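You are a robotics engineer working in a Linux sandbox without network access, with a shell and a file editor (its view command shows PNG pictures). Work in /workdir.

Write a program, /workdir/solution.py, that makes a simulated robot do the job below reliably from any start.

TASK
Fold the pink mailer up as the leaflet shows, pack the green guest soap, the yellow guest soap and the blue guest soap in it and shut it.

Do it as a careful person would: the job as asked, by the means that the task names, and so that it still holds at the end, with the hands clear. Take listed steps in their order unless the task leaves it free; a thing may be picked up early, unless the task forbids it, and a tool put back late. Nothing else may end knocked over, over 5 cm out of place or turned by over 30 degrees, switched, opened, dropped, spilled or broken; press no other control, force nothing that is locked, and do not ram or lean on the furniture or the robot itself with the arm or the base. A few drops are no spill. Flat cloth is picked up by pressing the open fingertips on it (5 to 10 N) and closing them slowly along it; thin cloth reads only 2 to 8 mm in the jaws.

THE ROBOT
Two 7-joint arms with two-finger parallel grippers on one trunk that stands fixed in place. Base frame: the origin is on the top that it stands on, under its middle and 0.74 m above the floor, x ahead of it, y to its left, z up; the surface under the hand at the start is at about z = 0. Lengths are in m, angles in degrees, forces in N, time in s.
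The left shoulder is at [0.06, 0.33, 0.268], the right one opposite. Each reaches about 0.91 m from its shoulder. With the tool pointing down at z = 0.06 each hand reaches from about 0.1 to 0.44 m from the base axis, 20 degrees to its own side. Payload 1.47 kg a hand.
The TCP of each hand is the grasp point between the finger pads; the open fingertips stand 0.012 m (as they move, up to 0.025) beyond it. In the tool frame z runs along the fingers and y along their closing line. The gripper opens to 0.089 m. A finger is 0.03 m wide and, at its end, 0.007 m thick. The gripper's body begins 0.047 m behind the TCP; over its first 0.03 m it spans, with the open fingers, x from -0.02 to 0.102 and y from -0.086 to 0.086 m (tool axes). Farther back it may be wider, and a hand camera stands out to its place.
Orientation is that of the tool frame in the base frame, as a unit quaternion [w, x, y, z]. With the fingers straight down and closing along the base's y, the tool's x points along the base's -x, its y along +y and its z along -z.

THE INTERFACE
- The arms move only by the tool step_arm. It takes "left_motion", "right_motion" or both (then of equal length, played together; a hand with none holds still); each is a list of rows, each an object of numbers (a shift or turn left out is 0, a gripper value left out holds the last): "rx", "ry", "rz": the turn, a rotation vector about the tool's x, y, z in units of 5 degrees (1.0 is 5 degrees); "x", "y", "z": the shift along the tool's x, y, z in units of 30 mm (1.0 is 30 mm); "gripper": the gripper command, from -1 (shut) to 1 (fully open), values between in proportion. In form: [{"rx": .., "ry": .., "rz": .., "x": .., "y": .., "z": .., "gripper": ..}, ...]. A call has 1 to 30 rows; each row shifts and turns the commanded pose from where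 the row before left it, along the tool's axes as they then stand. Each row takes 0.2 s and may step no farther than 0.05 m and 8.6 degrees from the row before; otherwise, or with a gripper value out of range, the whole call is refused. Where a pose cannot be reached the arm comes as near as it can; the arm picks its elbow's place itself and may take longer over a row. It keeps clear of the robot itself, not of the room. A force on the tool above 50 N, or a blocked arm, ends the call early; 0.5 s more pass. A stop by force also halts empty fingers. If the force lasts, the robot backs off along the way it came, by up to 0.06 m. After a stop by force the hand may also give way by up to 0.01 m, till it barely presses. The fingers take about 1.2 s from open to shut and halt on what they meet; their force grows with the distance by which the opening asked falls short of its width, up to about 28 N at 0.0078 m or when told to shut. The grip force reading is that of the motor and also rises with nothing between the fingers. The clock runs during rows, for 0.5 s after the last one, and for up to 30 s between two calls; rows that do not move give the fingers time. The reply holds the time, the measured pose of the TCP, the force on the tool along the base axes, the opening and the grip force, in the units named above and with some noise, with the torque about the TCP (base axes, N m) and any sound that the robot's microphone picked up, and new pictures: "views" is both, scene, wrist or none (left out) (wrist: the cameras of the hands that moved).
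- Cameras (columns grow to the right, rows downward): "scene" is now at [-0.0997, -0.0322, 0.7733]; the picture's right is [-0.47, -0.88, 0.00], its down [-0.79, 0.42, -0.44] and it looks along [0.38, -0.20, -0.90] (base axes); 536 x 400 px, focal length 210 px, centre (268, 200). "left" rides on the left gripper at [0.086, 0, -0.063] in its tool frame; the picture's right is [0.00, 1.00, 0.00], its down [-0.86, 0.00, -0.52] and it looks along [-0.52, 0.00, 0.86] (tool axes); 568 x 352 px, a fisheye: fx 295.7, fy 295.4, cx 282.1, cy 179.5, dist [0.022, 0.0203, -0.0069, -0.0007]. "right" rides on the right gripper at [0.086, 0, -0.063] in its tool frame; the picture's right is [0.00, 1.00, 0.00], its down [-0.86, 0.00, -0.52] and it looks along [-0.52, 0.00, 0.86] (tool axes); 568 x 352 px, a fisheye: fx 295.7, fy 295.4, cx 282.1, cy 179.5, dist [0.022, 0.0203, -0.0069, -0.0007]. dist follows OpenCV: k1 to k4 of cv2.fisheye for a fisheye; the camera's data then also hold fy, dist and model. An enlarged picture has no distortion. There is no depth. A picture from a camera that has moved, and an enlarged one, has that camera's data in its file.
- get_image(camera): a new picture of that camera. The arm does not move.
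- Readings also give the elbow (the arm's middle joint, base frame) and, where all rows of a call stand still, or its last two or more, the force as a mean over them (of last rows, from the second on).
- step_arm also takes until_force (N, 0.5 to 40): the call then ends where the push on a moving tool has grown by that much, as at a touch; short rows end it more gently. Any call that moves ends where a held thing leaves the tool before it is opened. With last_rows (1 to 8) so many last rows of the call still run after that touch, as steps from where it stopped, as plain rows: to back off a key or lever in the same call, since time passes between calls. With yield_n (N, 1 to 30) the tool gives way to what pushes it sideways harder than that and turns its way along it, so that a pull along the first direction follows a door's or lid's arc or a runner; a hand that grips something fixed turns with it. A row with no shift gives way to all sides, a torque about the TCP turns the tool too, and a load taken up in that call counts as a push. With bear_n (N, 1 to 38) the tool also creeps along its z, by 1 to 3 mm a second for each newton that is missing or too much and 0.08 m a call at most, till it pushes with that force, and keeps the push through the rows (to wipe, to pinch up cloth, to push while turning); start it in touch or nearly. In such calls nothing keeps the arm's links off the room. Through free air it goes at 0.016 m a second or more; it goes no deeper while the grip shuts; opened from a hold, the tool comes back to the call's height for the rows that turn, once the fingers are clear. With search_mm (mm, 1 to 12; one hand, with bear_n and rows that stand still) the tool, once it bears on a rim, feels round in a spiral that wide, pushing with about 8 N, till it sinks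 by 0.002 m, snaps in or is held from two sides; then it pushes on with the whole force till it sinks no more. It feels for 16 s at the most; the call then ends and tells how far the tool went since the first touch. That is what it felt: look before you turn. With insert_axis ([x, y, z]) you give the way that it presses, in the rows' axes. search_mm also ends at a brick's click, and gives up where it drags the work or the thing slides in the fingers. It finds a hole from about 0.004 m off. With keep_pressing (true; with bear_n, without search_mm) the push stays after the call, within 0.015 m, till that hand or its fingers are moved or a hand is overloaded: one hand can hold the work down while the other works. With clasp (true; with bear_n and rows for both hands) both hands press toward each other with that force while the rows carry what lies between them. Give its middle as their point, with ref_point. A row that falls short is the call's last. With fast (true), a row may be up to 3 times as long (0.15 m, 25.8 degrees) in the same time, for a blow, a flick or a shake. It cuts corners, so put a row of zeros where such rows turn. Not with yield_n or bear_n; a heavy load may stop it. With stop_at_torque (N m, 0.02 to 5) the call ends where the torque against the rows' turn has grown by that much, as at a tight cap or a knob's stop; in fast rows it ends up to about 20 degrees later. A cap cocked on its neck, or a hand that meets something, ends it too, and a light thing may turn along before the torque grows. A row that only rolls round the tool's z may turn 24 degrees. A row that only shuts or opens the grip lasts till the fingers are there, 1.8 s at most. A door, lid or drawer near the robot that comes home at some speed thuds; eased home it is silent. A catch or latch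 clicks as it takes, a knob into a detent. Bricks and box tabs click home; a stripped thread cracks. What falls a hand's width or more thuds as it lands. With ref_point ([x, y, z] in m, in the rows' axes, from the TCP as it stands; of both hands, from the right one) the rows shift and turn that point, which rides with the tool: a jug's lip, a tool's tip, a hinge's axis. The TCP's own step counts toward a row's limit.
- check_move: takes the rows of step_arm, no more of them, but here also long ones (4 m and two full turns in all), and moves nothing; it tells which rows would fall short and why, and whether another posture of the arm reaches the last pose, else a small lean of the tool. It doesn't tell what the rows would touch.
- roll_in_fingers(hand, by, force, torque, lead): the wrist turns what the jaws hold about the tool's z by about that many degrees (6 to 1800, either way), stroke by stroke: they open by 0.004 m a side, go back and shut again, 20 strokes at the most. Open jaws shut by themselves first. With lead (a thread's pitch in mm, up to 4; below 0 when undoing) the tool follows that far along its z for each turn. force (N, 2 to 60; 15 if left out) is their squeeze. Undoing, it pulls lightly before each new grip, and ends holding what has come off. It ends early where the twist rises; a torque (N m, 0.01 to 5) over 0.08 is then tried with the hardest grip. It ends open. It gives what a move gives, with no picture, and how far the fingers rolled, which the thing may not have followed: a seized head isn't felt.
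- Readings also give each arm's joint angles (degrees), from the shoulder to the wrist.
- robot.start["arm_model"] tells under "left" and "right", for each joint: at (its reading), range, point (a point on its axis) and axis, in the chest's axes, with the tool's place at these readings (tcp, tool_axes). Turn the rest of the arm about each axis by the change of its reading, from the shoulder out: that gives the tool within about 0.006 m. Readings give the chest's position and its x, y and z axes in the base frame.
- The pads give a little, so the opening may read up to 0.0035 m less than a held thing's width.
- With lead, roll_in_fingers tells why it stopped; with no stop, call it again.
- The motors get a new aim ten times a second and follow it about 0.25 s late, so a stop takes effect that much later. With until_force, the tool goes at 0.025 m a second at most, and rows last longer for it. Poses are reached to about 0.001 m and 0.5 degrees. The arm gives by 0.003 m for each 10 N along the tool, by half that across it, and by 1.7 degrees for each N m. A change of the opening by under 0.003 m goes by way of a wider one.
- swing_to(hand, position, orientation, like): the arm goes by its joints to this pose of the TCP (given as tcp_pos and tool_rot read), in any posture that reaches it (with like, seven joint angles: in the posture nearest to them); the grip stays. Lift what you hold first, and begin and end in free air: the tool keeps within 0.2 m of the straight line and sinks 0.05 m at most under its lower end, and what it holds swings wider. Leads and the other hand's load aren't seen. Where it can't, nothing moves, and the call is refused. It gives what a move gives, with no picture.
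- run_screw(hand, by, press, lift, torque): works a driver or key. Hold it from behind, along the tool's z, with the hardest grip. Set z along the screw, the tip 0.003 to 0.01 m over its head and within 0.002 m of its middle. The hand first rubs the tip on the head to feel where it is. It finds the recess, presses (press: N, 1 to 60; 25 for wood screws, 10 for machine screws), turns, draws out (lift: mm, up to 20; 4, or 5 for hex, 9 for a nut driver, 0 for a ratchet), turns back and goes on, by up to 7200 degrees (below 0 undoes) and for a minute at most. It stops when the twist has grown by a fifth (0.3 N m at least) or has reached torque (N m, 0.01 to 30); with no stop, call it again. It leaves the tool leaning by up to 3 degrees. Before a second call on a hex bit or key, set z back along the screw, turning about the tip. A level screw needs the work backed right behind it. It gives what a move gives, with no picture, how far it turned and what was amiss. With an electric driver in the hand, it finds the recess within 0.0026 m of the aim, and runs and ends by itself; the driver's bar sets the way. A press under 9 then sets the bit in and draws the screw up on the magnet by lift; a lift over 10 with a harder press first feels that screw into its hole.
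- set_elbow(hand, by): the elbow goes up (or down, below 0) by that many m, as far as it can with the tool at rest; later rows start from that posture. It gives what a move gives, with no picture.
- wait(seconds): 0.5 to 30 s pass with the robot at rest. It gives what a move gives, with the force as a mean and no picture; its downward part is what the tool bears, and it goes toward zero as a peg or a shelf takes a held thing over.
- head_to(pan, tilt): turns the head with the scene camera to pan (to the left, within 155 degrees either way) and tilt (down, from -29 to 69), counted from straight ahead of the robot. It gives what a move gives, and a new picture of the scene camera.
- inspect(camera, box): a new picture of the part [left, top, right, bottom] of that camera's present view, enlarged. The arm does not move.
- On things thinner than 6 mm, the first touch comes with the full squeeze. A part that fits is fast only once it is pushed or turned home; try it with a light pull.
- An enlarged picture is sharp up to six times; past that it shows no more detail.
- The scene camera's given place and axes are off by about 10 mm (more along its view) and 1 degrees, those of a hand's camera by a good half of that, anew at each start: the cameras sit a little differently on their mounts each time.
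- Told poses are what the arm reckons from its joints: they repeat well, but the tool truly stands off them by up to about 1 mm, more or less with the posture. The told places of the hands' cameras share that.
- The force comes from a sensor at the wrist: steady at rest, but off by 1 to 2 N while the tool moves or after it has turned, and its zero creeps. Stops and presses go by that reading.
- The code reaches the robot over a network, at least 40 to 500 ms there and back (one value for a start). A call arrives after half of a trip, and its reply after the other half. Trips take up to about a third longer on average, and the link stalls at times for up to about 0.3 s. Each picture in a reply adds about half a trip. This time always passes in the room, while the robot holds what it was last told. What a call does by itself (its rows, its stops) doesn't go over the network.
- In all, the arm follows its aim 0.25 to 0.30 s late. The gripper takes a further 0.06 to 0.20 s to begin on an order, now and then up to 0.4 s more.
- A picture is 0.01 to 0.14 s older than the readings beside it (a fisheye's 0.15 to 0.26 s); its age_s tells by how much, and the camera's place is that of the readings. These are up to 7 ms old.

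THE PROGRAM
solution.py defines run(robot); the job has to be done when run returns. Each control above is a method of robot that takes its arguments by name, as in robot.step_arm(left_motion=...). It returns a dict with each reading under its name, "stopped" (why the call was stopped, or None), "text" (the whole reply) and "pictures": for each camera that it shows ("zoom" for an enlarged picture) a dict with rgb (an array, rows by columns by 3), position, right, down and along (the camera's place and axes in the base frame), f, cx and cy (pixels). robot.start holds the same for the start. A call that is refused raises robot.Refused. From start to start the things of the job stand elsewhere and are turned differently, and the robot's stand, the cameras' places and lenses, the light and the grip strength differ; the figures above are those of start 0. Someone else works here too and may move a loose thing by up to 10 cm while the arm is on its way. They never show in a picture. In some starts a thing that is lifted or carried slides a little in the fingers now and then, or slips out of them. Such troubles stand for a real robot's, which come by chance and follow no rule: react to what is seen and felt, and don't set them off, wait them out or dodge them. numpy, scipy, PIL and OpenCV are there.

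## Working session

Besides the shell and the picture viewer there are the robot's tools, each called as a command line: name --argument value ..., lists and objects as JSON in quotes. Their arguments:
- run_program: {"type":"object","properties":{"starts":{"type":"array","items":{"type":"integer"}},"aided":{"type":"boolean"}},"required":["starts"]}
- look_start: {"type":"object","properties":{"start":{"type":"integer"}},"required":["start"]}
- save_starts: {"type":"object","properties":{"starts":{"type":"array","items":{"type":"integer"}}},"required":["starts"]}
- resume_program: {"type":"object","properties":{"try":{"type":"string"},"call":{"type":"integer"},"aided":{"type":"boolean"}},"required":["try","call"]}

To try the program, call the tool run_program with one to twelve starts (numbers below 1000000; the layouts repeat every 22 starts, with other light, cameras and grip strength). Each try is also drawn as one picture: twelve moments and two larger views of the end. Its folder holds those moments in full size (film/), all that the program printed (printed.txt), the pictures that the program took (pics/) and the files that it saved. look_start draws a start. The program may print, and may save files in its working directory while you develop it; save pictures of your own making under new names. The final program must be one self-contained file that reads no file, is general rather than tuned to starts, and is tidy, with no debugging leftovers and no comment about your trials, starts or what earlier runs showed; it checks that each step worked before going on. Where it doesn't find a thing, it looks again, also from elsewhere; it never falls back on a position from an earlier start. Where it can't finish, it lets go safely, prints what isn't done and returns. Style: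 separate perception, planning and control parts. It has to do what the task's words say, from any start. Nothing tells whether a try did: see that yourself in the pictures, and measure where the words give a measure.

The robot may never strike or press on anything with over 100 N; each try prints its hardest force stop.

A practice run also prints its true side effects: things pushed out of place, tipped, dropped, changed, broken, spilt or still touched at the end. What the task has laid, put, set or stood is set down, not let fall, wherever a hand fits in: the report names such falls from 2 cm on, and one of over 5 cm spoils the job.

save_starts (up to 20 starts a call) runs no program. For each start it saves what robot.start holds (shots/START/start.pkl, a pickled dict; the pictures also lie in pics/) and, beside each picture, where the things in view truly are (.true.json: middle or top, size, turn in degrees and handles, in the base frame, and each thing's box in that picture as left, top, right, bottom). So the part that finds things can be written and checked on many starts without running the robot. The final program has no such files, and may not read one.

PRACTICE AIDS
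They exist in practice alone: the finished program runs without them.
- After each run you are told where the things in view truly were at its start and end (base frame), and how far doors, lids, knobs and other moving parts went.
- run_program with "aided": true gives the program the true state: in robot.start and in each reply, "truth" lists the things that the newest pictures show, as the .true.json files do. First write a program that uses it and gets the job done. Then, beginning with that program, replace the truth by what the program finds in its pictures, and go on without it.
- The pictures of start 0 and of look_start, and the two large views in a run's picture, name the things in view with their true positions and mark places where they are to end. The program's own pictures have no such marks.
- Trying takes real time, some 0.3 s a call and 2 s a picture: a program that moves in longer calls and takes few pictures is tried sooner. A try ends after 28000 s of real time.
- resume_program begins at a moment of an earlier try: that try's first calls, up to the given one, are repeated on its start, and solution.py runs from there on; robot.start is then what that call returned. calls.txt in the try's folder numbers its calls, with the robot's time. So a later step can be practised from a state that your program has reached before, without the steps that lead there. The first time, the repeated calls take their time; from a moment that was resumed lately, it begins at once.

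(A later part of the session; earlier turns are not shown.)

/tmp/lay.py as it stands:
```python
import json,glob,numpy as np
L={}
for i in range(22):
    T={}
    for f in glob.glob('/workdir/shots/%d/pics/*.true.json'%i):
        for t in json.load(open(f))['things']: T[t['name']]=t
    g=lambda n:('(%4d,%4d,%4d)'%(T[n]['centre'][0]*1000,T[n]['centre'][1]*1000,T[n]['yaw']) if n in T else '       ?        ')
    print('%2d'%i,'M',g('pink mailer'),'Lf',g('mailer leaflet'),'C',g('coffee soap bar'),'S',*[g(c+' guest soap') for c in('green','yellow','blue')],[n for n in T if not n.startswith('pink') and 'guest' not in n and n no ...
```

```bash
cd /workdir && cat src/b_perception.py src/d_control.py
```

```text
# ======================================================================================================
# Perception: from pictures to the mailer, the soaps and the free table
# ======================================================================================================

def ramp(values, zero, one):
    return np.clip((values - zero) / (one - zero), 0, 1)


def lookup(image, pixels):
    """The image's values at any array of (column, row) places; zero outside it."""
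    return ndimage.map_coordinates(image, [pixels[..., 1], pixels[..., 0]], order=1)


class View:
    """One picture with its camera, and maps of its colours; hues count from that of the green mat."""

    def __init__(self, camera, picture):
        self.camera = camera
        self.told_place = np.array(picture["position"]) * 1000
        self.told_axes = np.array([picture["right"], picture["down"], picture["along"]])
        self.told_focal = np.array([picture["f"], picture.get("fy", picture["f"])])
        self.centre = np.array([picture["cx"], picture["cy"]]) - 0.5
        self.fisheye = picture["dist"] if picture.get("model") == "fisheye" else None
        self.correct(np.zeros(7))

        red, green, blue = np.moveaxis(cv2.GaussianBlur(np.float32(picture["rgb"]), (0, 0), 0.7) + 4, 2, 0)
        warm, cold = np.log(red / green), np.log(blue / green)
        greenish = (warm < -0.15) & (green > 30)
        mat_hue = (np.median(warm[greenish]), np.median(cold[greenish])) if greenish.mean() > 0.02 else (-0.38, -0.06)
        warm, cold, self.light = warm - mat_hue[0], cold - mat_hue[1], (red + green + blue) / 3
        lit, bright = ramp(self.light, 20, 32), ramp(self.light, 40, 60)
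        self.mat = lit * ramp(warm, 0.24, 0.14) * ramp(abs(cold), 0.15, 0.09)
        self.pink = lit * ramp(warm, 0.54, 0.66) * ramp(cold, -0.12, -0.03)
        self.paper = bright * ramp(abs(warm - 0.43), 0.18, 0.11) * ramp(abs(cold + 0.07), 0.16, 0.09)
        self.wrapper = {
            "green": bright * ramp(cold, -0.07, -0.15) * ramp(abs(warm - 0.2), 0.2, 0.12),
            "yellow": bright * ramp(cold, -0.17, -0.3) * ramp(warm, 0.26, 0.36),
            "blue": bright * ramp(cold, 0.03, 0.1) * ramp(abs(warm - 0.22), 0.2, 0.12)}
        self.card = 1.3 * self.pink - 0.7 * self.mat - 0.3 * ramp(self.light, 35, 60)
        self.redness = red * math.exp(-mat_hue[0] - 0.42) + 0.5 * blue * math.exp(-mat_hue[1]) - 1.5 * green

    def correct(self, error):
        """Takes in how the camera sits off its told place (3), is turned (3) and magnifies (1, per cent)."""
        self.place = self.told_place + error[:3] @ self.told_axes
        self.axes = turn(error[3:6]) @ self.told_axes
        self.focal = self.told_focal * (1 + error[6] / 100)

    def pixels(self, points):
        seen = (points - self.place) @ self.axes.T
        if self.fisheye is None:
            scale = 1 / np.maximum(seen[..., 2], 1)
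        else:
            radius = np.hypot(seen[..., 0], seen[..., 1]) + 1e-9
            angle = np.minimum(np.arctan2(radius, seen[..., 2]), 1.5)
            scale = angle * np.polyval([*self.fisheye[::-1], 1], angle ** 2) / radius
        return self.centre + self.focal * seen[..., :2] * scale[..., None]


def outline_marks(outline, spacing=8):
    """Evenly spaced points on an outline, and each again a little way along it."""
    marks = []
    for a, b in zip(outline, np.roll(outline, -1, 0)):
        length = np.linalg.norm(b - a)
        count = int(length / spacing)
        marks += [[a + (b - a) * ((k + 0.5) / count + step / length) for step in (0, 1)] for k in range(count)]
    return np.array(marks)


MARKS = {name: outline_marks(panel[3]) for name, panel in PANELS.items()}


def silhouette(view, frames):
    corners = [PANELS[name][3] @ axes[:, :2].T + origin for name, (axes, origin) in frames.items()]
    pixels = np.int32(view.pixels(np.vstack(corners)) * 16)
    mask = np.zeros(view.pink.shape, np.uint8)
    for polygon in np.split(pixels, np.cumsum(list(map(len, corners)))[:-1]):
        cv2.fillPoly(mask, [polygon], 1, shift=4)
    return mask


def overlap(views, mailer):
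    """How well the mailer's silhouette covers pink and nothing else."""
    frames = mailer.panel_frames()
    masks = [silhouette(view, frames) for view in views]
    return sum(cv2.mean(view.card, mask)[0] * cv2.countNonZero(mask) for view, mask in zip(views, masks))


def climb(score, values, steps, rounds):
    """Pattern search for the values that score best, halving the steps each round."""
    values, best = np.array(values, float), score(values)
    for scale in 0.5 ** np.arange(rounds):
        moved = True
        while moved:
            moved = False
            for step in np.vstack([np.diag(steps), -np.diag(steps)]) * scale:
                while (trial := score(values + step)) > best:
                    values, best, moved = values + step, trial, True
    return best, values


class Contour:
    """Where a view shows the edges of the mailer's silhouette, looked for within `reach` pixels."""

    def __init__(self, view, mailer, reach):
        self.view, frames = view, mailer.panel_frames()
        marks = self._marks(frames, 0)
        along = marks[:, 1] - marks[:, 0]
        normals = along[:, ::-1] * [1, -1] / (np.linalg.norm(along, axis=1, keepdims=True) + 1e-9)

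        def across(image, offsets):
            return lookup(image, marks[:, None, 0] + normals[:, None] * np.asarray(offsets)[..., None])

        covered = across(np.float32(silhouette(view, frames)), [-5, -2.5, 2.5, 5])
        before, behind = covered[:, :2].max(1), covered[:, 2:].max(1)
        normals[behind > before] *= -1
        self.faces = np.sign(((self._marks(frames, 1) - marks)[:, 0] * normals).sum(1))[:, None, None]
        offsets = np.arange(-reach - 2, reach + 2.1, 0.5)
        fall = across(view.redness, offsets - 1) - across(view.redness, offsets + 1)
        border = across(view.pink, offsets - 2.5) * (1 - across(view.pink, offsets + 2.5)) > 0.5
        border &= across(view.light, offsets + 4) > 0
        peak = np.argmax(fall * border * (1 - 0.5 * (offsets / (reach + 2)) ** 2), 1)
        top = fall[np.arange(len(peak)), peak][:, None]
        weights = np.maximum(fall - top / 2, 0) * (abs(offsets - offsets[peak][:, None]) <= 2) + 1e-9
        found = (weights * offsets).sum(1) / weights.sum(1)
        self.kept = (np.minimum(before, behind) < 0.1) & border[np.arange(len(peak)), peak] & (top[:, 0] > 3)
        self.normals, self.found = normals[self.kept], (marks[:, 0] + normals * found[:, None])[self.kept]

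    def _marks(self, frames, faces):
        """The pixels of the marks on the card's inner (1) or outer (-1) face."""
        points = np.vstack([MARKS[name] @ axes[:, :2].T + origin for name, (axes, origin) in frames.items()])
        inward = np.repeat([axes[:, 2] for axes, _ in frames.values()], list(map(len, MARKS.values())), 0)
        return self.view.pixels(points + HALF_CARD * faces * inward[:, None])

    def misses(self, frames):
        return ((self._marks(frames, self.faces)[self.kept, 0] - self.found) * self.normals).sum(1)


def fit_contours(views, build, values, spreads, reaches):
    """Fits the values, from which `build` makes a mailer, to the contours; `spreads` say how far each may be off."""
    prior = values = np.array(values, float)
    for reach in reaches:
        mailer = build(values)
        contours = [Contour(view, mailer, reach) for view in views]

        def misses(trial):
            frames = build(trial).panel_frames()
            return np.concatenate([contour.misses(frames) for contour in contours])

        start = misses(values)
        slopes = np.transpose([misses(values + step) - start for step in np.diag(spreads) / 100]) * 100
        change = np.zeros(len(values))
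        for _ in range(5):
            weights = 1 / (1 + ((start + slopes @ change) / (0.25 * reach)) ** 2)
            change = np.linalg.solve(slopes.T * weights @ slopes + 2 * np.eye(len(values)),
                                     -slopes.T @ (weights * start) - 2 * (values - prior) / spreads)
        values = values + change * spreads
    return values


def find_flat_blank(views):
    """The flat blank's rough place, with no hint."""
    def blank(values):
        return Mailer(*(values[:2] - spin(values[2]) @ [0, 55]), values[2])

    tries = [climb(lambda values: overlap(views, blank(values)), [150, 0, yaw], [48, 48, 16], 4)
             for yaw in range(0, 360, 45)]
    return blank(max(tries, key=lambda one: one[0])[1])


def calibrate(views, blank):
    """Finds each camera's mounting error from views of the flat blank from several sides."""
    cameras = sorted({view.camera for view in views})

    def errors(values):
        return dict(zip(cameras, np.reshape(values[3:], (-1, 7))))

    def build(values):
        for view in views:
            view.correct(errors(values)[view.camera])
        return Mailer(*values[:3])

    spreads = [[12, 12, 20, 1.2, 1.2, 1.2, 0.5] if camera == "scene" else [7, 7, 10, 0.7, 0.7, 0.7, 0.5]
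               for camera in cameras]
    values = fit_contours(views, build, [*blank.xy, blank.yaw] + [0] * 7 * len(cameras),
                          np.concatenate([[50, 50, 20], *spreads]), (16, 12, 8, 5, 3, 3))
    return errors(values), build(values)


def find_soap(views, colour, spots):
    """The soap of that colour near one of the spots, by its two coloured ends and the paper band between them."""
    length, width, height = SOAP_SIZE
    top = np.array([[(x, y, height) for x in xs for y in np.linspace(-20, 20, 7)]
                    for xs in ((-32, -26, -20, -15), (15, 20, 26, 32), (-9, -3, 3, 9))])
    rim = outline_marks(np.array([(1, 1), (1, -1), (-1, -1), (-1, 1)]) * [length / 2 + 3, width / 2 + 3])[:, 0]
    around = np.array([[(*mark, z) for mark in rim] for z in (0, height)])
    best = (0.45, None)
    for view in views:
        wrapper = view.wrapper[colour]
        either = np.minimum(wrapper + view.paper, 1)

        def score(values):
            on, off = (view.pixels(Frame(*values).placed(points)) for points in (top, around))
            parts = [*lookup(wrapper, on[:2]).mean(1), lookup(view.paper, on[2]).mean()]
            return (min(parts) + np.mean(parts) + lookup(either, on).mean()) / 3 - lookup(either, off).min(0).mean() / 2

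        pixels = view.pixels(np.column_stack([spots, np.full(len(spots), height)]))
        blur = 12 * view.focal[0] / view.place[2]
        likely = lookup(cv2.GaussianBlur(wrapper, (0, 0), blur) * cv2.GaussianBlur(view.paper, (0, 0), blur), pixels)
        for _ in range(4):
            if likely.max() < 0.05:
                break
            spot = spots[likely.argmax()]
            likely[np.linalg.norm(spots - spot, axis=1) < 50] = 0
            value, found = climb(score, max(([*spot, yaw] for yaw in range(0, 180, 15)), key=score), [4, 4, 8], 4)
            if value > best[0]:
                best = value, Frame(*found)
    return best[1]


class Table:
    """A map of the table from above: how far the mat reaches, and where other things stand on it."""

    CELL, CORNER, SHAPE = 4, np.array([-400, -1000]), (280, 500)
    CELLS = CORNER + CELL * np.moveaxis(np.indices(SHAPE), 0, -1)

    def __init__(self, views, blank):
        points = np.dstack([self.CELLS, np.zeros(self.SHAPE)])
        self.bare = np.any([ndimage.binary_opening(lookup(view.mat, view.pixels(points)) > 0.5) for view in views], 0)
        near = np.linalg.norm(self.CELLS - blank.xy, axis=2) < 300
        self.bare[near] |= blank.distance(points[near]) < 8
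        patches = ndimage.label(ndimage.binary_opening(self.bare, iterations=2))[0]
        mat = patches == 1 + np.argmax(np.bincount(patches.ravel())[1:])
        outline = cv2.boxPoints(cv2.minAreaRect(np.float32(self.CELLS[mat])))
        self.low, self.high = np.sort(outline, 0)[1:3]
        self.inset = -outline_distance(self.CELLS.reshape(-1, 2), outline).reshape(self.SHAPE)
        self.mark_things([])

    def mark_things(self, soaps):
        """Whatever hides the mat and is not known is a thing; a deep one may rise like the leaning leaflet."""
        things = ~self.bare & (self.inset > 25)
        for place, radius in [(post, 100) for post in POSTS] + [(soap.xy, 60) for soap in soaps]:
            things &= np.linalg.norm(self.CELLS - place, axis=2) > radius
        things = ndimage.binary_opening(things, np.ones((4, 4)))
        outside, nearest = ndimage.distance_transform_edt(~things, self.CELL, return_indices=True)
        self.to_thing = outside - ndimage.distance_transform_edt(things, self.CELL)
        depth = ndimage.distance_transform_edt(things, (self.CELL, 1000))
        self.height = np.clip(2 * ndimage.maximum_filter(depth, (1, 15)), 65, 280)[tuple(nearest)]

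    def at(self, layer, points):
        cells = (np.asarray(points)[..., :2] - self.CORNER) / self.CELL
        return ndimage.map_coordinates(layer, cells.reshape(-1, 2).T, order=1, mode="nearest").reshape(cells.shape[:-1])

    def free_ahead(self, y, half_width):
        """The x at which the first thing stands in a lane straight ahead."""
        x = self.CELLS[..., 0]
        return x[(self.to_thing < 0) & (x > 250) & (abs(self.CELLS[..., 1] - y) <= half_width)].min(initial=1000) - 2


class Scene:
    """All that is known of the things: the table's map, the mailer and the soaps by colour."""

    def __init__(self, table, mailer):
        self.table, self.mailer, self.soaps = table, mailer, {}

    def room_around(self, points):
        """How near each point comes to the mast, the arms' bases and the strange things on the table."""
        x, y, z = np.moveaxis(points, -1, 0)
        mast, base = np.hypot(x, y), np.hypot(x - POSTS[1, 0], abs(y) - POSTS[1, 1])
        table = self.table
        return np.min([mast - 18, np.maximum(mast - 51, z - 80),
                       np.max([abs(x - 30) - 55, abs(y) - 25, abs(z - 90) - 12], 0),
                       base - 66, np.maximum(base - 115, abs(z - 270) - 80),
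                       np.maximum(table.at(table.to_thing, points), (z - table.at(table.height, points)) / 2)], 0)

    def to_soaps(self, points, but=None):
        others = [soap_distance(soap, points) for colour, soap in self.soaps.items() if colour != but]
        return np.min(others + [np.full(points.shape[:-1], 1000)], 0)


class Eyes:
    """Takes the pictures and keeps the scene up to date."""

    def __init__(self, call):
        self.call, self.errors, self.scene = call, {}, None
        self.overview = None

    def _view(self, camera, picture):
        view = View(camera, picture)
        view.correct(self.errors.get(camera, np.zeros(7)))
        return view

    def picture(self, camera):
        return self._view(camera, self.call("get_image", camera=camera)["pictures"][camera])

    def turn_head(self):
        self.overview = self._view("scene", self.call("head_to", pan=0, tilt=69)["pictures"]["scene"])

    def close_up(self, mailer):
        """The part of the scene camera's view that holds the mailer, enlarged."""
        corners = self.overview.pixels(np.vstack([PANELS[name][3] @ axes[:, :2].T + origin
                                                  for name, (axes, origin) in mailer.panel_frames().items()]))
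        size = np.array(self.overview.pink.shape[::-1]) - 1
        half = size / 2 * min(1, ((np.ptp(corners, axis=0) + 0.22 * self.overview.focal) / size).max())
        middle = np.clip((corners.min(0) + corners.max(0)) / 2, half, size - half)
        box = np.int32([middle - half, middle + half]).ravel().tolist()
        return self._view("scene", self.call("inspect", camera="scene", box=box)["pictures"]["zoom"])

    def hand_views(self):
        return [self.picture(NAME[side]) for side in NAME]

    def survey(self, views):
        """From several rounds of views: the cameras' errors, the blank, the soaps and the table's map."""
        blank = find_flat_blank(views[-3:])
        sharp = [view for view in views if view.camera != "scene"] + [self.close_up(blank)]
        self.errors, blank = calibrate(sharp, blank)
        for view in views:
            view.correct(self.errors[view.camera])
        self.scene = Scene(Table(views, blank), blank)
        self.find_soaps(sharp)
        self.scene.table.mark_things(self.scene.soaps.values())

    def find_soaps(self, views):
        """Looks for every soap all over the table; gives the colours of those not seen."""
        spots = self.scene.table.CELLS[self.scene.table.inset > 0]
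        found = {colour: find_soap(views, colour, spots) for colour in SOAPS}
        self.scene.soaps.update({colour: soap for colour, soap in found.items() if soap})
        return [colour for colour, soap in found.items() if not soap]


# ======================================================================================================
# Control: moving the hands and feeling for contact
# ======================================================================================================

class Hands:
    """Drives both hands by poses, and keeps track of what they were last told."""

    def __init__(self, robot):
        self.robot, self.last = robot, robot.start
        self.aim = {side: self.measured(side) for side in NAME}
        self.heard = ""

    def call(self, name, **arguments):
        try:
            reply = getattr(self.robot, name)(**arguments)
        except self.robot.Refused as refusal:
            raise Trouble(str(refusal)) from None
        if "left_tcp_pos" in reply:
            self.last = reply
        self.heard += reply["text"]
        return reply

    def wait(self, seconds=0.5):
        self.call("wait", seconds=seconds)

    def gap(self, side):
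        return self.last[NAME[side] + "_grip_width"] * 1000

    def force(self, side):
        return np.array(self.last.get(NAME[side] + "_mean force", self.last[NAME[side] + "_wrist_force"]))

    def measured(self, side, gap=None):
        w, x, y, z = self.last[NAME[side] + "_tool_rot"]
        axes = Rotation.from_quat([x, y, z, w]).as_matrix()
        gap, tail = self.gap(side) if gap is None else gap, -axes[:, 2]
        tip = np.array(self.last[NAME[side] + "_tcp_pos"]) * 1000 - tail * finger_reach(gap)
        lean = spin(bearing(tail))[:, 0] * math.degrees(math.acos(min(1, tail[2])))
        return np.array([*tip, bearing(turn([lean[1], -lean[0], 0]) @ axes[:, 0]), *lean, gap])

    def swing(self, side, pose, joints):
        """Goes through free air to a pose, in the posture given."""
        self.grip(side, pose[6])
        tcp, axes = tcp_of(pose)
        x, y, z, w = Rotation.from_matrix(axes).as_quat().tolist()
        reply = self.call("swing_to", hand=NAME[side], position=(tcp / 1000).tolist(), orientation=[w, x, y, z],
                          like=joints.tolist())
        if reply["stopped"]:
            self.aim[side] = self.measured(side, pose[6])
            raise Trouble(reply["stopped"])
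        self.aim[side] = pose

    def grip(self, side, gap):
        if gap != self.aim[side][6]:
            self.move({side: with_gap(self.aim[side], gap)})

    def _row(self, side, pose):
        (start, before), (end, after) = tcp_of(self.aim[side]), tcp_of(pose)
        rotation = np.degrees(Rotation.from_matrix(before.T @ after).as_rotvec())
        values = np.append(before.T @ (end - start) / 30, rotation / 5).round(7)
        row = dict(zip(("x", "y", "z", "rx", "ry", "rz"), values.tolist()))
        if pose[6] != self.aim[side][6]:
            row["gripper"] = float(np.clip(2 * pose[6] / WIDE - 1, -1, 1))
        self.aim[side] = pose
        return row

    def move(self, paths, pace=35, carrying=False):
        """Moves one hand or both together through poses, by at most `pace` a row."""
        paths = {side: np.vstack([self.aim[side], path]) for side, path in paths.items()}
        rest = {side: [] for side in paths}
        for leg in range(1, max(map(len, paths.values()))):
            ends = {side: path[np.minimum([leg - 1, leg], len(path) - 1)] for side, path in paths.items()}
            steps = max(steps_needed(a, b, pace) for a, b in ends.values())
            for side, (a, b) in ends.items():
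                rest[side] += between(a, b, steps)
        false_alarms = 0
        while any(rest.values()):
            rows = {NAME[side] + "_motion": [self._row(side, pose) for pose in rest[side][:30]] for side in rest}
            reply = self.call("step_arm", **rows)
            short = "short by" in reply["text"] or "out of reach" in reply["text"]
            done = 30
            if reply["stopped"] or short:
                row = re.search(r"row (\d+)", reply["text"])
                done = int(row.group(1)) - 1 if row else 0
                for side in rest:
                    self.aim[side] = self.measured(side, rest[side][done][6])
                false_alarms += 1
                if short or carrying or "left the tool" not in reply["text"] or false_alarms > 4:
                    raise Trouble(reply["stopped"] or "a pose is out of reach")
            rest = {side: path[done:] for side, path in rest.items()}

    def settle(self, *sides):
        """In free air, takes out what the hands have drifted from their aims."""
        goals = {side: self.aim[side] for side in sides}
        for _ in range(2):
            now = {side: self.measured(side, goal[6]) for side, goal in goals.items()}
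            off = {side: goal for side, goal in goals.items() if np.abs(pose_change(now[side], goal)).max() > 0.8}
            if off:
                self.aim.update({side: now[side] for side in off})
                self.move(off)

    def go(self, goals):
        self.move(goals)
        self.settle(*goals)

    def touch(self, poses):
        """Lands the fingertips gently on the table; gives the height at which each came to rest."""
        self.move({side: [at_height(pose, z) for z in (6, 4, 3, *np.arange(2.4, -2.1, -0.4))]
                   for side, pose in poses.items()})
        return {side: self.measured(side)[2] for side in poses}

    def press(self, side, force, brace=(0, 0)):
        """Presses on flat card below the hand, with no sideways load but `brace`."""
        pose, zero = self.aim[side], self.force(side)
        self.move({side: [at_height(pose, z) for z in (8, 6, 5, *np.arange(4.4, 1.9, -0.4), 1, -0.5, -2)]})
        felt = self.force(side) - zero
        more = force / max(felt[2], 8)
        self.move({side: shifted(at_height(pose, max(-14, 2.3 - 4.3 * more)), (felt[:2] * more + brace) / 2.3)}, 2)
        felt = self.force(side) - zero
        deeper = max(-14.5 - self.aim[side][2], (felt[2] - force) / 3)
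        self.move({side: shifted(self.aim[side], (felt[:2] + brace) / 2.3, deeper)}, 2)

    def bear(self, side, way, force):
        """Lands 5 mm before an edge and pushes on it with that force."""
        pose, zero = self.aim[side], self.force(side)[:2] @ way
        start, depth = at_height(pose, self.touch({side: pose})[side] - 0.6), 4 + force / 2.2
        for _ in range(5):
            self.move({side: [at_height(self.aim[side], start[2]), shifted(start, way * depth)]}, 2)
            lacking = force - (zero - self.force(side)[:2] @ way)
            if lacking < 0.8:
                return depth - 5
            depth += min(3, lacking / 1.5)
        raise Trouble("the card's edge was not felt")

    def pinch(self, side, thickest):
        """Shuts the fingers on card."""
        self.grip(side, 0)
        if not 0.8 < self.gap(side) < thickest:
            raise Trouble("the fingers did not close on the card")

    def rise(self):
        """Lets go of any card and takes both hands straight up."""
        for side in NAME:
            if self.aim[side][6] == 0 and self.gap(side) > 0.8:
                self.grip(side, 30)
        low = [side for side in NAME if self.aim[side][2] < CRUISE - 1]
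        if low:
            self.move({side: [shifted(self.aim[side], z=z) for z in (4, 8, 14)] + [at_height(self.aim[side], CRUISE)]
                       for side in low})
```

```bash
cd /workdir && cat src/e_job.py; cat /tmp/t.py; cat dev/pv.py; cat dev/dbg.py; python3 /tmp/lay.py
```

```text
# ======================================================================================================
# The job: the steps in their order, each one checked by a look
# ======================================================================================================

class Unfinished(Exception):
    """A step failed every time it was tried."""


class Job:
    def __init__(self, robot):
        self.hands = Hands(robot)
        self.eyes = Eyes(self.hands.call)
        self.planner = Planner(robot.start)
        self.expected = None
        self.latched, self.set_down = set(), set()

    @property
    def scene(self):
        return self.eyes.scene

    @property
    def mailer(self):
        return self.scene.mailer

    @property
    def folds(self):
        return self.scene.mailer.folds

    def run(self):
        self.step("finding the mailer", lambda: self.scene, self.survey)
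        lead = self.planner.lead
        self.fold_long_walls(lead)
        for side in (-lead, lead):
            self.fold_side(side)
        self.pack()
        self.shut(lead)

    # ------------------------------------------------------------------ the order of work

    def fold_long_walls(self, side):
        self.step("raising the lid", lambda: lid_slope(self.folds) > 33, self.raise_lid, side, at="flat", tries=4)
        self.step("standing the lid", lambda: lid_slope(self.folds) > 68, self.stand_lid, side, at="lid")
        self.step("lifting the front wall", lambda: self.folds["front"] > 16, self.lift_front, side, at="front", tries=6)
        self.step("folding the front wall", lambda: self.folds["front"] > 82, self.fold_front, side, at="front")
        self.step("folding the back wall", lambda: self.folds["back"] > 82, self.fold_back, side, at=-side)

    def fold_side(self, side):
        name = NAME[side]
        self.step(f"folding the {name} ears", lambda: min(self.folds["front ear", side], self.folds["back ear", side]) > 65,
                  self.fold_ears, side, at=side)
        self.step(f"lifting the {name} side", lambda: self.folds["outer", side] > 20, self.lift_side, side, at=side, tries=5)
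        self.step(f"locking the {name} side", lambda: side in self.latched, self.lock_side, side, at=side)

    def pack(self):
        for _ in range(4 * len(SOAPS)):
            if self.unpacked():
                self.attempt(self.pack_next)
        if self.unpacked():
            raise Unfinished("packing the soaps: " + ", ".join(self.unpacked()))

    def shut(self, side):
        for wing in (side, -side):
            self.step(f"folding the {NAME[wing]} wing", lambda: self.folds["wing", wing] > 86, self.fold_wing, wing, at=wing)
        self.step("bending the tuck", lambda: self.folds["tuck"] > 17, self.bend_tuck, side, at="shut")
        self.step("folding the tuck", lambda: self.folds["tuck"] > 40, self.fold_tuck, side)
        self.step("folding the lid", lambda: lid_slope(self.folds) > 115, self.fold_lid, side)
        self.step("tucking in", lambda: self.folds["tuck"] > 80, self.tuck_in, side, tries=4)
        self.step("shutting the lid", lambda: lid_slope(self.folds) > 177, self.press_lid, side)

    def step(self, name, done, action, *arguments, at=None, tries=3):
        """Repeats an action, with the mailer at its station, until a look shows that it has worked."""
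        for _ in range(tries):
            if not done() and at:
                self.prepare(at)
            if not done():
                self.attempt(action, *arguments)
        if not done():
            raise Unfinished(name)

    def prepare(self, name):
        """Clears the soaps out of the way and brings the mailer to a station."""
        station = self.planner.stations[name]
        for _ in range(24 if name == "flat" else 7):
            stray = [colour for colour, soap in self.scene.soaps.items()
                     if len(self.latched) < 2 and self.planner.in_the_way(soap)]
            if stray:
                self.attempt(self.park_one, stray)
            elif self.mailer.off(station) < (7 if name == "flat" else 14):
                return
            elif lid_slope(self.folds) > 62:
                self.attempt(self.carry, station)
            elif lid_slope(self.folds) > 20 or self.planner.can_clasp(station):
                self.attempt(self.clasp, station)
            else:
                self.attempt(self.push, station)
        raise Unfinished("bringing the mailer to where it can be folded")

    def attempt(self, action, *arguments):
        self.expected = self.scene and self.mailer
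        try:
            action(*arguments)
        except Trouble as trouble:
            print(f"{action.__name__.replace('_', ' ')}: {trouble}")
        self.withdraw()
        if self.scene:
            self.eyes.look(self.expected)

    def expect(self, folds=(), place=None):
        """Tells the next look what the action under way should come to."""
        place = place or self.mailer
        self.expected = Mailer(*place.xy, place.yaw, {**self.folds, **dict(folds)})

    # ------------------------------------------------------------------ getting about

    def hover(self, paths):
        """Swings each hand to above the start of its path, in a posture that suits all of it."""
        postures = {side: self.planner.rehearse(side, path) for side, path in paths.items()}
        if min(leeway for leeway, _ in postures.values()) < -10:
            raise Trouble("an arm has no room for that")
        for side in sorted(paths, key=lambda side: paths[side][0][0] - self.hands.aim[side][0]):
            start = paths[side][0]
            self.hands.swing(side, at_height(start, max(CRUISE, start[2])), postures[side][1])

    def withdraw(self, outlook=LOOKOUT):
        self.hands.rise()
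        poses = {side: AHEAD.pose(side, *outlook) for side in NAME}
        away = {side: [pose] for side, pose in poses.items() if not np.array_equal(pose, self.hands.aim[side])}
        if away:
            self.hover(away)

    def approach(self, side, path, hold):
        """Brings the other hand to its hold, and this one above the start of its path."""
        self.hover({side: path, -side: [hold]})
        self.hands.go({-side: shifted(hold, z=45)})
        self.eyes.confirm(NAME[-side])
        self.hands.go({-side: hold})

    def survey(self):
        self.eyes.turn_head()
        views = []
        for outlook in OUTLOOKS:
            self.withdraw(outlook)
            views += self.eyes.hand_views() + [self.eyes.picture("scene")]
        self.eyes.survey(views)
        self.planner.lay_out(self.scene)

    # ------------------------------------------------------------------ moving the mailer

    def push(self, station):
        side, path = self.planner.next_push(station)
        self.hover({side: path})
        self.hands.go({side: at_height(path[0], 50)})
        self.eyes.confirm(NAME[side])
        self.hands.move({side: at_height(path[0], 10)})
        z = self.hands.touch({side: path[0]})[side] - 0.8
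        turned = Frame(*path[-1][:2], self.mailer.yaw + path[-1][3] - path[1][3])
        self.expect(place=Frame(*turned.placed(-self.mailer.local(path[1][:2])), turned.yaw))
        self.hands.move({side: [at_height(pose, z) for pose in path]}, 8)

    def clasp(self, station):
        """Takes the tuck between one finger of each hand and slides the mailer."""
        stages = self.planner.slide(station)

        def fingers(mailers, clear):
            return {side: [clasp_finger(mailer, side, clear) for mailer in mailers] for side in NAME}

        wide = fingers(stages, 8)
        self.hover(wide)
        self.hands.go({side: shifted(wide[side][0], z=50) for side in NAME})
        self.eyes.confirm(NAME[LEFT])
        self.hands.go({side: at_height(wide[side][0], max(10, wide[side][0][2])) for side in NAME})
        heights = {side: wide[side][0][2] for side in NAME}
        if heights[LEFT] < 5:
            heights = {side: z - 1.2 for side, z in self.hands.touch({side: wide[side][0] for side in NAME}).items()}
        self.expect(place=station)
        for mailers, clear, pace in ((stages[:1], 8, 3), (stages[:1], -1.7, 3), (stages, -1.7, 8), (stages[-1:], 8, 3)):
            self.hands.move({side: [at_height(pose, heights[side]) for pose in path]
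                             for side, path in fingers(mailers, clear).items()}, pace)

    def carry(self, station):
        """Pinches the standing tuck and slides the mailer."""
        stages = self.planner.slide(station)
        paths = {side: [tuck_grip(stage, side, 0, 40) for stage in stages] for side in NAME}
        side = max(NAME, key=lambda side: self.planner.rehearse(side, paths[side])[0])
        self.hover({side: [tuck_grip(stages[0], side, 0, 40, 45)] + paths[side]})
        self.hands.go({side: tuck_grip(stages[0], side, 0, 40, 45)})
        self.eyes.confirm(NAME[-side])
        self.hands.move({side: paths[side][0]}, 12)
        self.hands.pinch(side, 6)
        self.expect(place=station)
        self.hands.move({side: [tuck_grip(stage, side, 0, 0, 1.5) for stage in stages] + [with_gap(paths[side][-1], 0)]}, 6)
        self.hands.grip(side, 30)
        self.hands.move({side: tuck_grip(stages[-1], side, 0, 30, 45)})

    # ------------------------------------------------------------------ folding

    def hold_down(self, side, path, hold, force, brace=(0, 0)):
        """The other hand presses the card to the table; this one goes to the start of its path."""
        self.approach(side, path, hold)
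        self.hands.press(-side, force, brace)
        self.hands.go({side: at_height(path[0], max(10, path[0][2]))})

    def hold_for_side(self, side, path):
        """Holds the box by its far side wall once that stands, and by its bottom until then."""
        if -side in self.latched:
            self.approach(side, path, side_grip(self.mailer, -side, 99.7, 18, 30))
            self.hands.pinch(-side, 14)
            self.hands.go({side: at_height(path[0], max(10, path[0][2]))})
        else:
            self.hold_down(side, path, self.mailer.pose(-side, 76, -20, 12, TO_FRONT, gap=WIDE), 20)

    def raise_lid(self, side):
        mailer = self.mailer
        path = [lid_finger(mailer, side, 0, 202.5, 0)] + raise_lid(mailer, side)
        self.hold_down(side, path, mailer.pose(-side, 75, -35, 12, 20, gap=WIDE), 19)
        self.expect({"back": 36, "lid": 8})
        if lid_chord(self.folds) < 4:
            self.hands.bear(side, mailer.way(0, -1), 5.5)
            self.hands.move({side: loosen_lid(mailer, side, self.hands.aim[side])})
        self.hands.move({side: path[1:]})

    def push_lid(self, side, path, seconds):
        self.hold_down(side, path, self.mailer.pose(-side, 200, 10, 12, TO_FRONT), 25)
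        self.hands.move({side: path})
        self.hands.wait(seconds)
        self.hands.move({side: [pose for pose in path[::-1] if self.mailer.local(pose[:3])[1] < 130]})

    def stand_lid(self, side):
        self.expect({"back": 69, "lid": 9})
        self.push_lid(side, stand_lid(self.mailer, side, 134), 3)

    def fold_back(self, side):
        self.expect({"back": 87, **{("back ear", end): -12 for end in NAME}})
        self.push_lid(side, overfold_back(self.mailer, side), 30)

    def lift_front(self, side):
        edge = front_edge(self.mailer, side)
        self.hold_down(side, [edge.pose(0, -5)] + edge.pry(4, 3.5, 55), self.mailer.pose(-side, -74, 12, 12, 20), 32)
        self.expect({"front": 24})
        push = self.hands.bear(side, -edge.out[:2], 9)
        self.hands.move({side: edge.pry(push, 3.5, 55) + edge.follow((45, 35, 25), (0, -3, -8))})

    def fold_front(self, side):
        mailer = self.mailer
        path = fold_front(mailer, side, 149)
        self.hold_down(side, path, mailer.pose(-side, 45, 16, 12, TO_FRONT, back=-6, gap=WIDE), 30, mailer.way(0, -5))
        self.expect({"front": 87, **{("front ear", end): -12 for end in NAME}})
        self.hands.move({side: path})
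        self.hands.wait(30)
        self.hands.move({side: leave_front(mailer, side, 149)})

    def fold_ears(self, side):
        strokes = fold_back_ear(self.mailer, side), fold_front_ear(self.mailer, side)
        self.hold_for_side(side, [pose for stroke in strokes for path in stroke for pose in path])
        self.expect({("back ear", side): 95, ("front ear", side): 95})
        for way_in, way_out in strokes:
            self.hands.move({side: way_in})
            self.hands.wait(5)
            self.hands.move({side: way_out})

    def lift_side(self, side):
        edge = side_edge(self.mailer, side)
        self.hold_for_side(side, [edge.pose(0, -5)] + edge.pry(2, 0, 60))
        self.expect({("outer", side): 28})
        push = self.hands.bear(side, -edge.out[:2], 4)
        self.hands.move({side: edge.pry(push, 0, 60) + edge.follow((52, 44, 36, 28, 26), (1, 1, 1, 0, -15))})

    def lock_side(self, side):
        """Nudges both long walls upright, so that the ears lie low, rolls the side over them and clicks it home."""
        mailer, hands = self.mailer, self.hands
        lid, front, roll = stand_lid(mailer, side, 100), fold_front(mailer, side, 91), roll_side(mailer, side)
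        nudges = (lid + lid[::-1] + [at_height(lid[0], 225), at_height(front[0], 225)] + front
                  + leave_front(mailer, side, 91) + [at_height(front[0], 130), at_height(roll[0], 130)])
        self.hold_for_side(side, nudges + roll + pinch_side(mailer, side))
        self.expect({("outer", side): 90, ("top", side): 90, ("inner", side): 90,
                     ("front ear", side): 90, ("back ear", side): 90})
        hands.heard = ""
        hands.move({side: nudges + roll})
        hands.move({side: pinch_side(mailer, side)}, 2.5)
        hands.wait(1)
        pinched = hands.gap(side)
        hands.grip(side, 25)
        hands.move({side: side_grip(mailer, side, 99.7, 70, 25)})
        hands.grip(side, 0)
        hands.move({side: [side_grip(mailer, side, 98, z, 0) for z in (62, 51.5, 62)]}, 1.5)
        if "click" in hands.heard and pinched < 14:
            self.latched.add(side)

    # ------------------------------------------------------------------ the soaps

    def unpacked(self):
        return [colour for colour in SOAPS
                if colour not in self.set_down or not is_packed(self.mailer, self.scene.soaps[colour])]

    def park_one(self, colours):
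        for colour in colours:
            try:
                self.planner.parking(colour)
            except Trouble:
                continue
            return self.move_soap(colour, self.planner.parking)
        raise Trouble("no soap can be set aside")

    def pack_next(self):
        seen = [colour for colour in self.unpacked() if colour in self.scene.soaps]
        for colour in seen:
            if self.planner.packing(colour):
                self.set_down.discard(colour)
                self.move_soap(colour, self.planner.packing)
                self.set_down.add(colour)
                return
        if seen:
            self.park_one(seen)
        else:
            for outlook in OUTLOOKS:
                self.withdraw(outlook)
                self.eyes.find_soaps(self.eyes.hand_views() + [self.eyes.picture("scene")])

    def move_soap(self, colour, plan):
        hands = self.hands
        grasp, path = plan(colour)
        side = grasp.side
        self.hover({side: [with_gap(path[0], grasp.open)] + path})
        hands.go({side: shifted(with_gap(path[0], grasp.open), z=60)})
        soap = self.eyes.confirm_soap(NAME[side], colour)
        path[0] = grasp.pose(soap, 0, grasp.tight)
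        hands.move({side: [grasp.pose(soap, lift, grasp.open) for lift in (30, 0)]}, 12)
        hands.grip(side, grasp.tight)
        hands.wait(1)
        try:
            if abs(hands.gap(side) - grasp.width) > 4:
                raise Trouble(f"the fingers did not close on the {colour} soap")
            hands.move({side: path[:-1]}, 16, carrying=True)
            hands.settle(side)
            hands.move({side: shifted(path[-1], z=8)}, 8, carrying=True)
            hands.move({side: shifted(path[-1], z=-0.5)}, 1)
        finally:
            hands.grip(side, grasp.width + 6)
            hands.wait(1)
            hands.move({side: at_height(path[-2], path[-2][2])}, 10)

    # ------------------------------------------------------------------ shutting

    def fold_wing(self, side):
        way_in, way_out = fold_wing(self.mailer, side)
        self.approach(side, way_in + way_out, tuck_grip(self.mailer, -side, 58, 40))
        self.hands.pinch(-side, 6)
        self.hands.go({side: way_in[0]})
        self.expect({("wing", side): 96})
        self.hands.move({side: way_in})
        self.hands.wait(5)
        self.hands.move({side: way_out})

    def hold_by_rim(self, side, path):
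        """The other hand leans on the outer edge of its side wall, clear of the closing lid."""
        hold = self.mailer.pose(-side, 104.7, -3, 56, TO_END, 20, at=(-7, 0, 0))
        self.approach(side, path, shifted(hold, z=10))
        self.hands.move({-side: [shifted(hold, z=2), shifted(hold, self.mailer.way(-2 * side, -1.5), -13.5)]}, 1)
        self.hands.go({side: path[0]})

    def bend_tuck(self, side):
        def grip(tuck, gap=0, above=0):
            return tuck_grip(self.mailer, side, -15, gap, above, 14, tuck=tuck)

        rest = self.folds["tuck"]
        path = [grip(tuck) for tuck in (*sweep(rest, 55, 5), *sweep(50, 30, 5))]
        self.hold_by_rim(side, [grip(rest, 40, 45)] + path)
        self.hands.move({side: grip(rest, 40)}, 12)
        self.hands.pinch(side, 6)
        self.expect({"tuck": 26})
        self.hands.move({side: path})
        self.hands.grip(side, 30)
        self.hands.move({side: grip(30, 30, 60)})

    def fold_tuck(self, side):
        lid = self.folds["lid"]
        path = steer_tuck(self.mailer, side, [(lid + 3, 55), (lid + 5, 100)])
        self.hold_by_rim(side, path)
        self.expect({"tuck": 50})
        self.hands.move({side: path + [tuck_finger(self.mailer, side, lid, tuck) for tuck in sweep(95, 60, 8)]})

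    def fold_lid(self, side):
        path = lower_lid(self.mailer, side, 160)
        self.hold_by_rim(side, path)
        self.expect({"lid": 36})
        self.hands.move({side: path + path[:6:-2]})

    def tuck_in(self, side):
        """Curls the tuck under as the lid comes down, leads it in behind the front wall and slides off it."""
        back = self.folds["back"]
        path = steer_tuck(self.mailer, side, [(slope - back, tuck) for slope, tuck in (
            (147, 70), (148, 115), (155, 115), (160, 111))])
        self.hold_by_rim(side, path)
        self.expect({"lid": 158 - back, "tuck": 103})
        self.hands.move({side: path})
        self.hands.move({side: shifted(path[-1], self.mailer.way(0, -14), -1)}, 3)

    def press_lid(self, side):
        path = lower_lid(self.mailer, side, 181)
        self.hold_by_rim(side, path)
        self.expect({"lid": 180 - self.folds["back"], "tuck": 90})
        self.hands.move({side: path})


def run(robot):
    job = Job(robot)
    try:
        job.run()
        print("The mailer is folded, packed and shut.")
    except (Unfinished, Trouble) as reason:
        print(f"Not done, nor anything after it: {reason}.")
        job.hands.rise()
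exec(open('dev/pv.py').read())
for n in (3,9,12,5):
    V,M,T=survey(n); tb=Table(V,M); S=Scene(tb,M); S.soaps={c:Frame(*np.array(T[c+' guest soap']['centre'][:2])*1000,T[c+' guest soap']['yaw']) for c in SOAPS}; tb.mark_things(S.soaps.values())
    P=Planner(pickle.load(open(f'shots/{n}/start.pkl','rb'))); P.lay_out(S); print(n,P.lead,{k:v.xy.round().tolist() for k,v in P.stations.items()})
    pickle.dump((tb.__dict__,(*M.xy,M.yaw),{c:(*f.xy,f.yaw) for c,f in S.soaps.items()}),open(f'/tmp/sc{n}.pkl','wb'))
    for c in SOAPS:
        if P.in_the_way(S.soaps[c]):
            t=time.time()
            try: g,path=P.parking(c)
            except Trouble as e: print(e); continue
            p0=g.pose(Frame(0,0,path[-1][3]-90*g.quarter),0,0); new=Frame(*(path[-1][:2]-p0[:2]),path[-1][3]-90*g.quarter)
            print('  park',c,S.soaps[c].xy,g.__dict__,new.xy.round(),max(p[2] for p in path).round(),round(time.time()-t,1)); S.soaps[c]=new
    st=P.stations['flat']
    for k in range(10):
        if P.can_clasp(st): break
        t=time.time()
        try: s,path=P.next_push(st)
        except Trouble as e: print(e); break
        tu=Frame(*path[-1][:2],S.mailer.yaw+path[-1][3]-path[1][3]); S.mailer=Mailer(*tu.placed(-S.mailer.local(path[1][:2])),tu.yaw); print('  push',s,path[0][:2].round(),path[-1][:2].round(),S.mailer.xy.round(),round(S.mailer.yaw),round(time.time()-t,1))
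    st=P.stations[P.lead]; S.mailer=Mailer(*st.xy,st.yaw,{**{k:90 for k in PANELS if k!='bottom'},'lid':8,'tuck':0,('wing',1):0,('wing',-1):0})
    for c in SOAPS:
        t=time.time(); r=P.packing(c); print('  pack',c,r and (r[0].side,[int(p[2]) for p in r[1]][::3]),round(time.time()-t,1))
import pickle,time,glob,sys
for f in sorted(glob.glob('/workdir/src/[abc]*.py')): exec(compile(open(f).read(),f,'exec'))
np.set_printoptions(suppress=True,linewidth=200,precision=2)
def draw(v,rgb,M,k=2,reach=3):
    im=cv2.resize(rgb[:,:,::-1],None,fx=k,fy=k,interpolation=cv2.INTER_CUBIC); F=M.panel_frames()
    for n in PANELS: cv2.polylines(im,[np.int32(((v.pixels(PANELS[n][3]@F[n][0][:,:2].T+F[n][1])+.5)*k-.5)*16)],True,(255,255,0),1,cv2.LINE_AA,4)
    c=Contour(v,M,reach)
    for p,m in zip(c.found,c.misses(F)): cv2.circle(im,tuple(np.int32((p+.5)*k-.5).tolist()),2,(0,255,0) if abs(m)<1 else (0,0,255),-1)
    return im
def survey(n):
    D=pickle.load(open(f'/workdir/runs/063_start{n}/survey.pkl','rb')); T={t['name']:t for d in D for t in d[3]}
    V=[View(c,p) for t,c,p,_ in D]
    for v,d in zip(V,D): v.rgb=d[2]['rgb']; v.tag=d[0]
    E,M=calibrate([v for v in V if v.camera!='scene' or v.tag=='zoom'],Mailer(*np.array(T['pink mailer']['centre'][:2])*1000+5,T['pink mailer']['yaw']))
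    for v in V: v.correct(E[v.camera])
    return V,M,T
np.set_printoptions(suppress=True,linewidth=200)
ARM_MODEL={'left': {'at': [35.08, -28.98, -16.81, 128.64, -8.18, 79.4, -158.2], 'range': [[-175.0, 175.0], [-116.0, 118.0], [-175.0, 175.0], [-3.0, 181.0], [-175.0, 175.0], [-95.0, 178.0], [-175.0, 175.0]], 'point': [[0.06, 0.33, 0.0], [0.06, 0.33, 0.0], [-0.0562, 0.4116, 0.2564], [-0.0115, 0.3987, 0.2807], [0.3183, 0.2788, 0.2931], [0.3183, 0.2788, 0.2931], [0.3889, 0.2505, 0.196]], 'axis': [[0.0, 0.0, -1.0], [0.5747, 0.8183, 0.0], [0.3965, -0.2784, -0.8748], [0.3431, 0.9288, -0.1401], [-0.9127, 0.3649, 0.1841], [0.3713, 0.9285, -0.0002], [0.0002, 0.0001, 1.0]], 'slides': [False, False, False, False, False, False, False], 'tcp': [0.3889, 0.2505, 0.0462], 'tool_axes': [[-1.0, 0.0, 0.0002], [0.0, 1.0, -0.0001], [-0.0002, -0.0001, -1.0]]}, 'right': {'at': [49.04, -19.2, -12.17, 121.69, -4.1, 77.13, -141.6], 'range': [[-175.0, 175.0], [-116.0, 118.0], [-175.0, 175.0], [-3.0, 181.0], [-175.0, 175.0], [-95.0, 178.0], [-175.0, 175.0]], 'point': [[0.06, -0.33, 0.0], [0.06, -0.33, 0.0], [-0.0032, -0.4028, 0.2767], [0.037, -0.3734, 0.2936], [0.3154, -0.1595, 0.2928], [0.3154, -0.1595, 0.2928], [0.375, -0.1122, 0.1958]], 'axis': [[0.0, 0.0, 1.0], [-0.7551, 0.6556, 0.0], [-0.2156, -0.2484, 0.9444], [-0.6077, 0.7912, 0.0693], [0.7637, 0.6061, -0.2226], [-0.6217, 0.7833, -0.0004], [0.0004, -0.0001, -1.0]], 'slides': [False, False, False, False, False, False, False], 'tcp': [0.375, -0.1123, 0.046], 'tool_axes': [[-1.0, -0.0007, -0.0004], [-0.0007, 1.0, -0.0001], [0.0004, -0.0001, -1.0]]}}
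class Dbg:
    def __init__(s,robot):
        s.r=robot; s.start=dict(robot.start); s.start.setdefault('arm_model',ARM_MODEL); s.Refused=robot.Refused; s.n=0; s.T={}
    def __getattr__(s,name):
        def f(**k):
            r=getattr(s.r,name)(**k); s.n+=1
            ex=[l for l in r['text'].split('\n') if not l.startswith(('t:','left_','right_','chest','head pan','stops so far','hardest','taken')) and 'joints allow' not in l and 'as much as was asked' not in l]
            if ex and name not in('head_to','inspect'): print('  #%d'%s.n,' | '.join(ex)[:240])
            return r
        return f
def tr(H,tag='',cams=('scene','left','right')):
    T={}
    for c in cams:
        r=H.call('get_image',camera=c); T.update({t['name']:t for t in r.get('truth',[])})
        if c=='scene': H.scam=r['pictures']['scene']
    ab=lambda n:''.join(w[0] for w in n[12:].split()).upper()
    m=T.get('pink mailer')
    print('   T',tag,'#%d'%H.robot.n,(m['centre'],m['yaw'],m['tilt']) if m else None,' '.join(sorted('%s=%.0f'%(ab(n),t['now']) for n,t in T.items() if abs(t.get('now',0))>1.5)))
    H.T=T
    K={'pink mailer back wall':(0,51.5),'pink mailer front wall':(0,-51.5),'pink mailer right outer wall':(103.2,0),'pink mailer left outer wall':(-103.2,0)}
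    P=[(K[n],T[n]['pivot']) for n in K if n in T]+([((0,0),m['centre'])] if m else [])
    for s in NAME:
        o=T.get('pink mailer %s outer wall'%NAME[s]); i=T.get('pink mailer %s inner wall'%NAME[s])
        if o: P.append(((s*(103.2+26.5*cos(o['now'])),0),o['centre']))
        if i and i['centre'][2]<0.003: P+=[((s*163.2,0),i['pivot']),((s*188.7,0),i['centre'])]
    if len(P)<2: return None
    A=np.array([p[0] for p in P],float); Q=np.array([p[1][:2] for p in P])*1000; a=A-A.mean(0); q=Q-Q.mean(0)
    yaw=math.degrees(math.atan2((a[:,0]*q[:,1]-a[:,1]*q[:,0]).sum(),(a*q).sum()))
    return Frame(*(Q.mean(0)-spin(yaw)@A.mean(0)),yaw)
def ang(H,n): return H.T['pink mailer '+n]['now']
def show(H,B,tag=''):
    print(tag,'#%d'%H.robot.n,' '.join('%s %s F%s g%.1f'%(NAME[s][0],np.round(B.local(H.measured(s)),1).tolist(),np.round(np.r_[spin(-B.yaw)@H.force(s)[:2],H.force(s)[2]],1).tolist(),H.gap(s)) for s in NAME).replace(', ',','))
def joints(H): print('   J',*[np.round(H.last[NAME[s]+'_joint angles']).astype(int).tolist() for s in NAME])
def zoom(H,p,size=450):
    if not hasattr(H,'scam'): H.scam=H.call('get_image',camera='scene')['pictures']['scene']
    c=H.scam; d=np.array(p)/1000-c['position']; z=d@c['along']; u=c['cx']+c['f']*(d@c['right'])/z; v=c['cy']+c['f']*(d@c['down'])/z; w=c['f']*size/z/2000
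    return H.call('inspect',camera='scene',box=[int(max(0,u-w)),int(max(0,v-w*.75)),int(min(535,u+w)),int(min(399,v+w*.75))])
def run(robot):
    H=Hands(Dbg(robot))
    try: main(H)
    except Trouble as e:
        import traceback; print('TROUBLE',e,[f.lineno for f in traceback.extract_tb(e.__traceback__)]); joints(H)
    H.call('head_to',pan=150,tilt=-20)
 0 M ( 106,-160, -77) Lf ( 506,-253, -82) C ( 378, 230, -92) S ( 140, 206,  92) ( 283,  79,  18) ( 159,-508, 170) []
 1 M ( 142,-131, -84) Lf ( 519, -49, -94) C ( 378, 280, -92) S ( 297, 123,  48) (  17, 218, 141) ( 250,-337,-127) []
 2 M ( 126,-131, -96) Lf ( 496,-241,-100) C ( 378, 230, -92) S ( 252, 125,-144) ( 136, 158, -82) ( 264,-462,  91) []
 3 M ( 146, 171,  92) Lf        ?         C        ?         S ( 164,-280, -13) ( 148,-144, 175) (  97, 501, -23) []
 4 M ( 107, 146, -87) Lf ( 484, 214, -82) C        ?         S ( 260, 403,-145) ( 159, 479, 163) ( 110,-174, -45) []
 5 M ( 141,-133,  71) Lf        ?         C (-128,-580,  88) S (  72,-490, -75) ( 227,-483,-163) ( 110, 125, -66) []
 6 M ( 114, 103, -91) Lf ( 476, 197, -96) C ( 378, 530, -92) S ( 219, 372,-147) ( 107, 474,-109) ( 333,-160, 132) []
 7 M ( 164,-118, 110) Lf        ?         C ( -78,-530,  88) S (  57,-512, 124) ( 176,-514, -63) (   2, 120, -82) []
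 8 M ( 124,  61, -96) Lf ( 491, -82, -93) C ( 378, 430, -92) S ( 289, 354,  83) ( 207, 347,  97) ( 171,-203,  -1) []
 9 M ( 110, 151, -95) Lf ( 456,  52,-100) C ( 378, 530, -92) S ( 214, 475,-135) (  58, 537, -12) ( 220, -76,-143) []
10 M ( 134,-137, -95) Lf ( 491,-228, -89) C ( 378, 230, -92) S ( 299, 117,-168) (  96, 170, -83) ( 257,-416, -81) []
11 M ( 153,-144, -93) Lf ( 501,-133, -91) C ( 378, 230, -92) S ( 267,  63, -88) (  94, 178,  68) ( 196,-431,-133) []
12 M ( 155, 151, -59) Lf ( 511, 195, -91) C ( 378, 630, -92) S ( 233, 556,-136) ( 130, 664,  79) ( 348, -21, -76) []
13 M ( 146,-118, -68) Lf ( 512,-210, -94) C ( 378, 230, -92) S ( 104, 143,  48) ( 284, 232, -72) ( 224,-389, -42) []
14 M ( 179,-127, 109) Lf        ?         C (-128,-480,  88) S (  94,-469,  63) ( 212,-416, -77) (  58, 168, 107) []
15 M ( 145, -91, -69) Lf ( 482,-213,-104) C ( 378, 230, -92) S ( 244, 174,  36) ( 104, 168, -33) ( 209,-464, -15) []
16 M ( 143, -45, -88) Lf ( 503, -93, -92) C ( 378, 330, -92) S ( 342, 171,-135) ( 182, 256,   6) ( 217,-326, 120) []
17 M ( 146,  -9, -96) Lf ( 503,  30, -81) C ( 378, 330, -92) S ( 308, 194,  11) ( 191, 273,-173) ( 370,-271,-147) []
18 M ( 125,  64, -83) Lf ( 493, 171, -97) C        ?         S ( 159, 512, -73) (  50, 492,-137) ( 275,-238, -85) []
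19 M ( 211, -78, 102) Lf        ?         C ( -28,-480,  88) S ( 201,-417,-145) ( 290,-405,  84) ( 225, 336,  30) []
20 M ( 134, 133, -98) Lf ( 494, 103, -91) C ( 378, 530, -92) S ( 178, 525, -72) ( 289, 393, 166) ( 284,-109, 164) []
21 M ( 133, 114, -84) Lf ( 468, 230, -79) C ( 378, 530, -92) S ( 255, 354,  51) ( 125, 482,  91) ( 272,-146, -18) []
```

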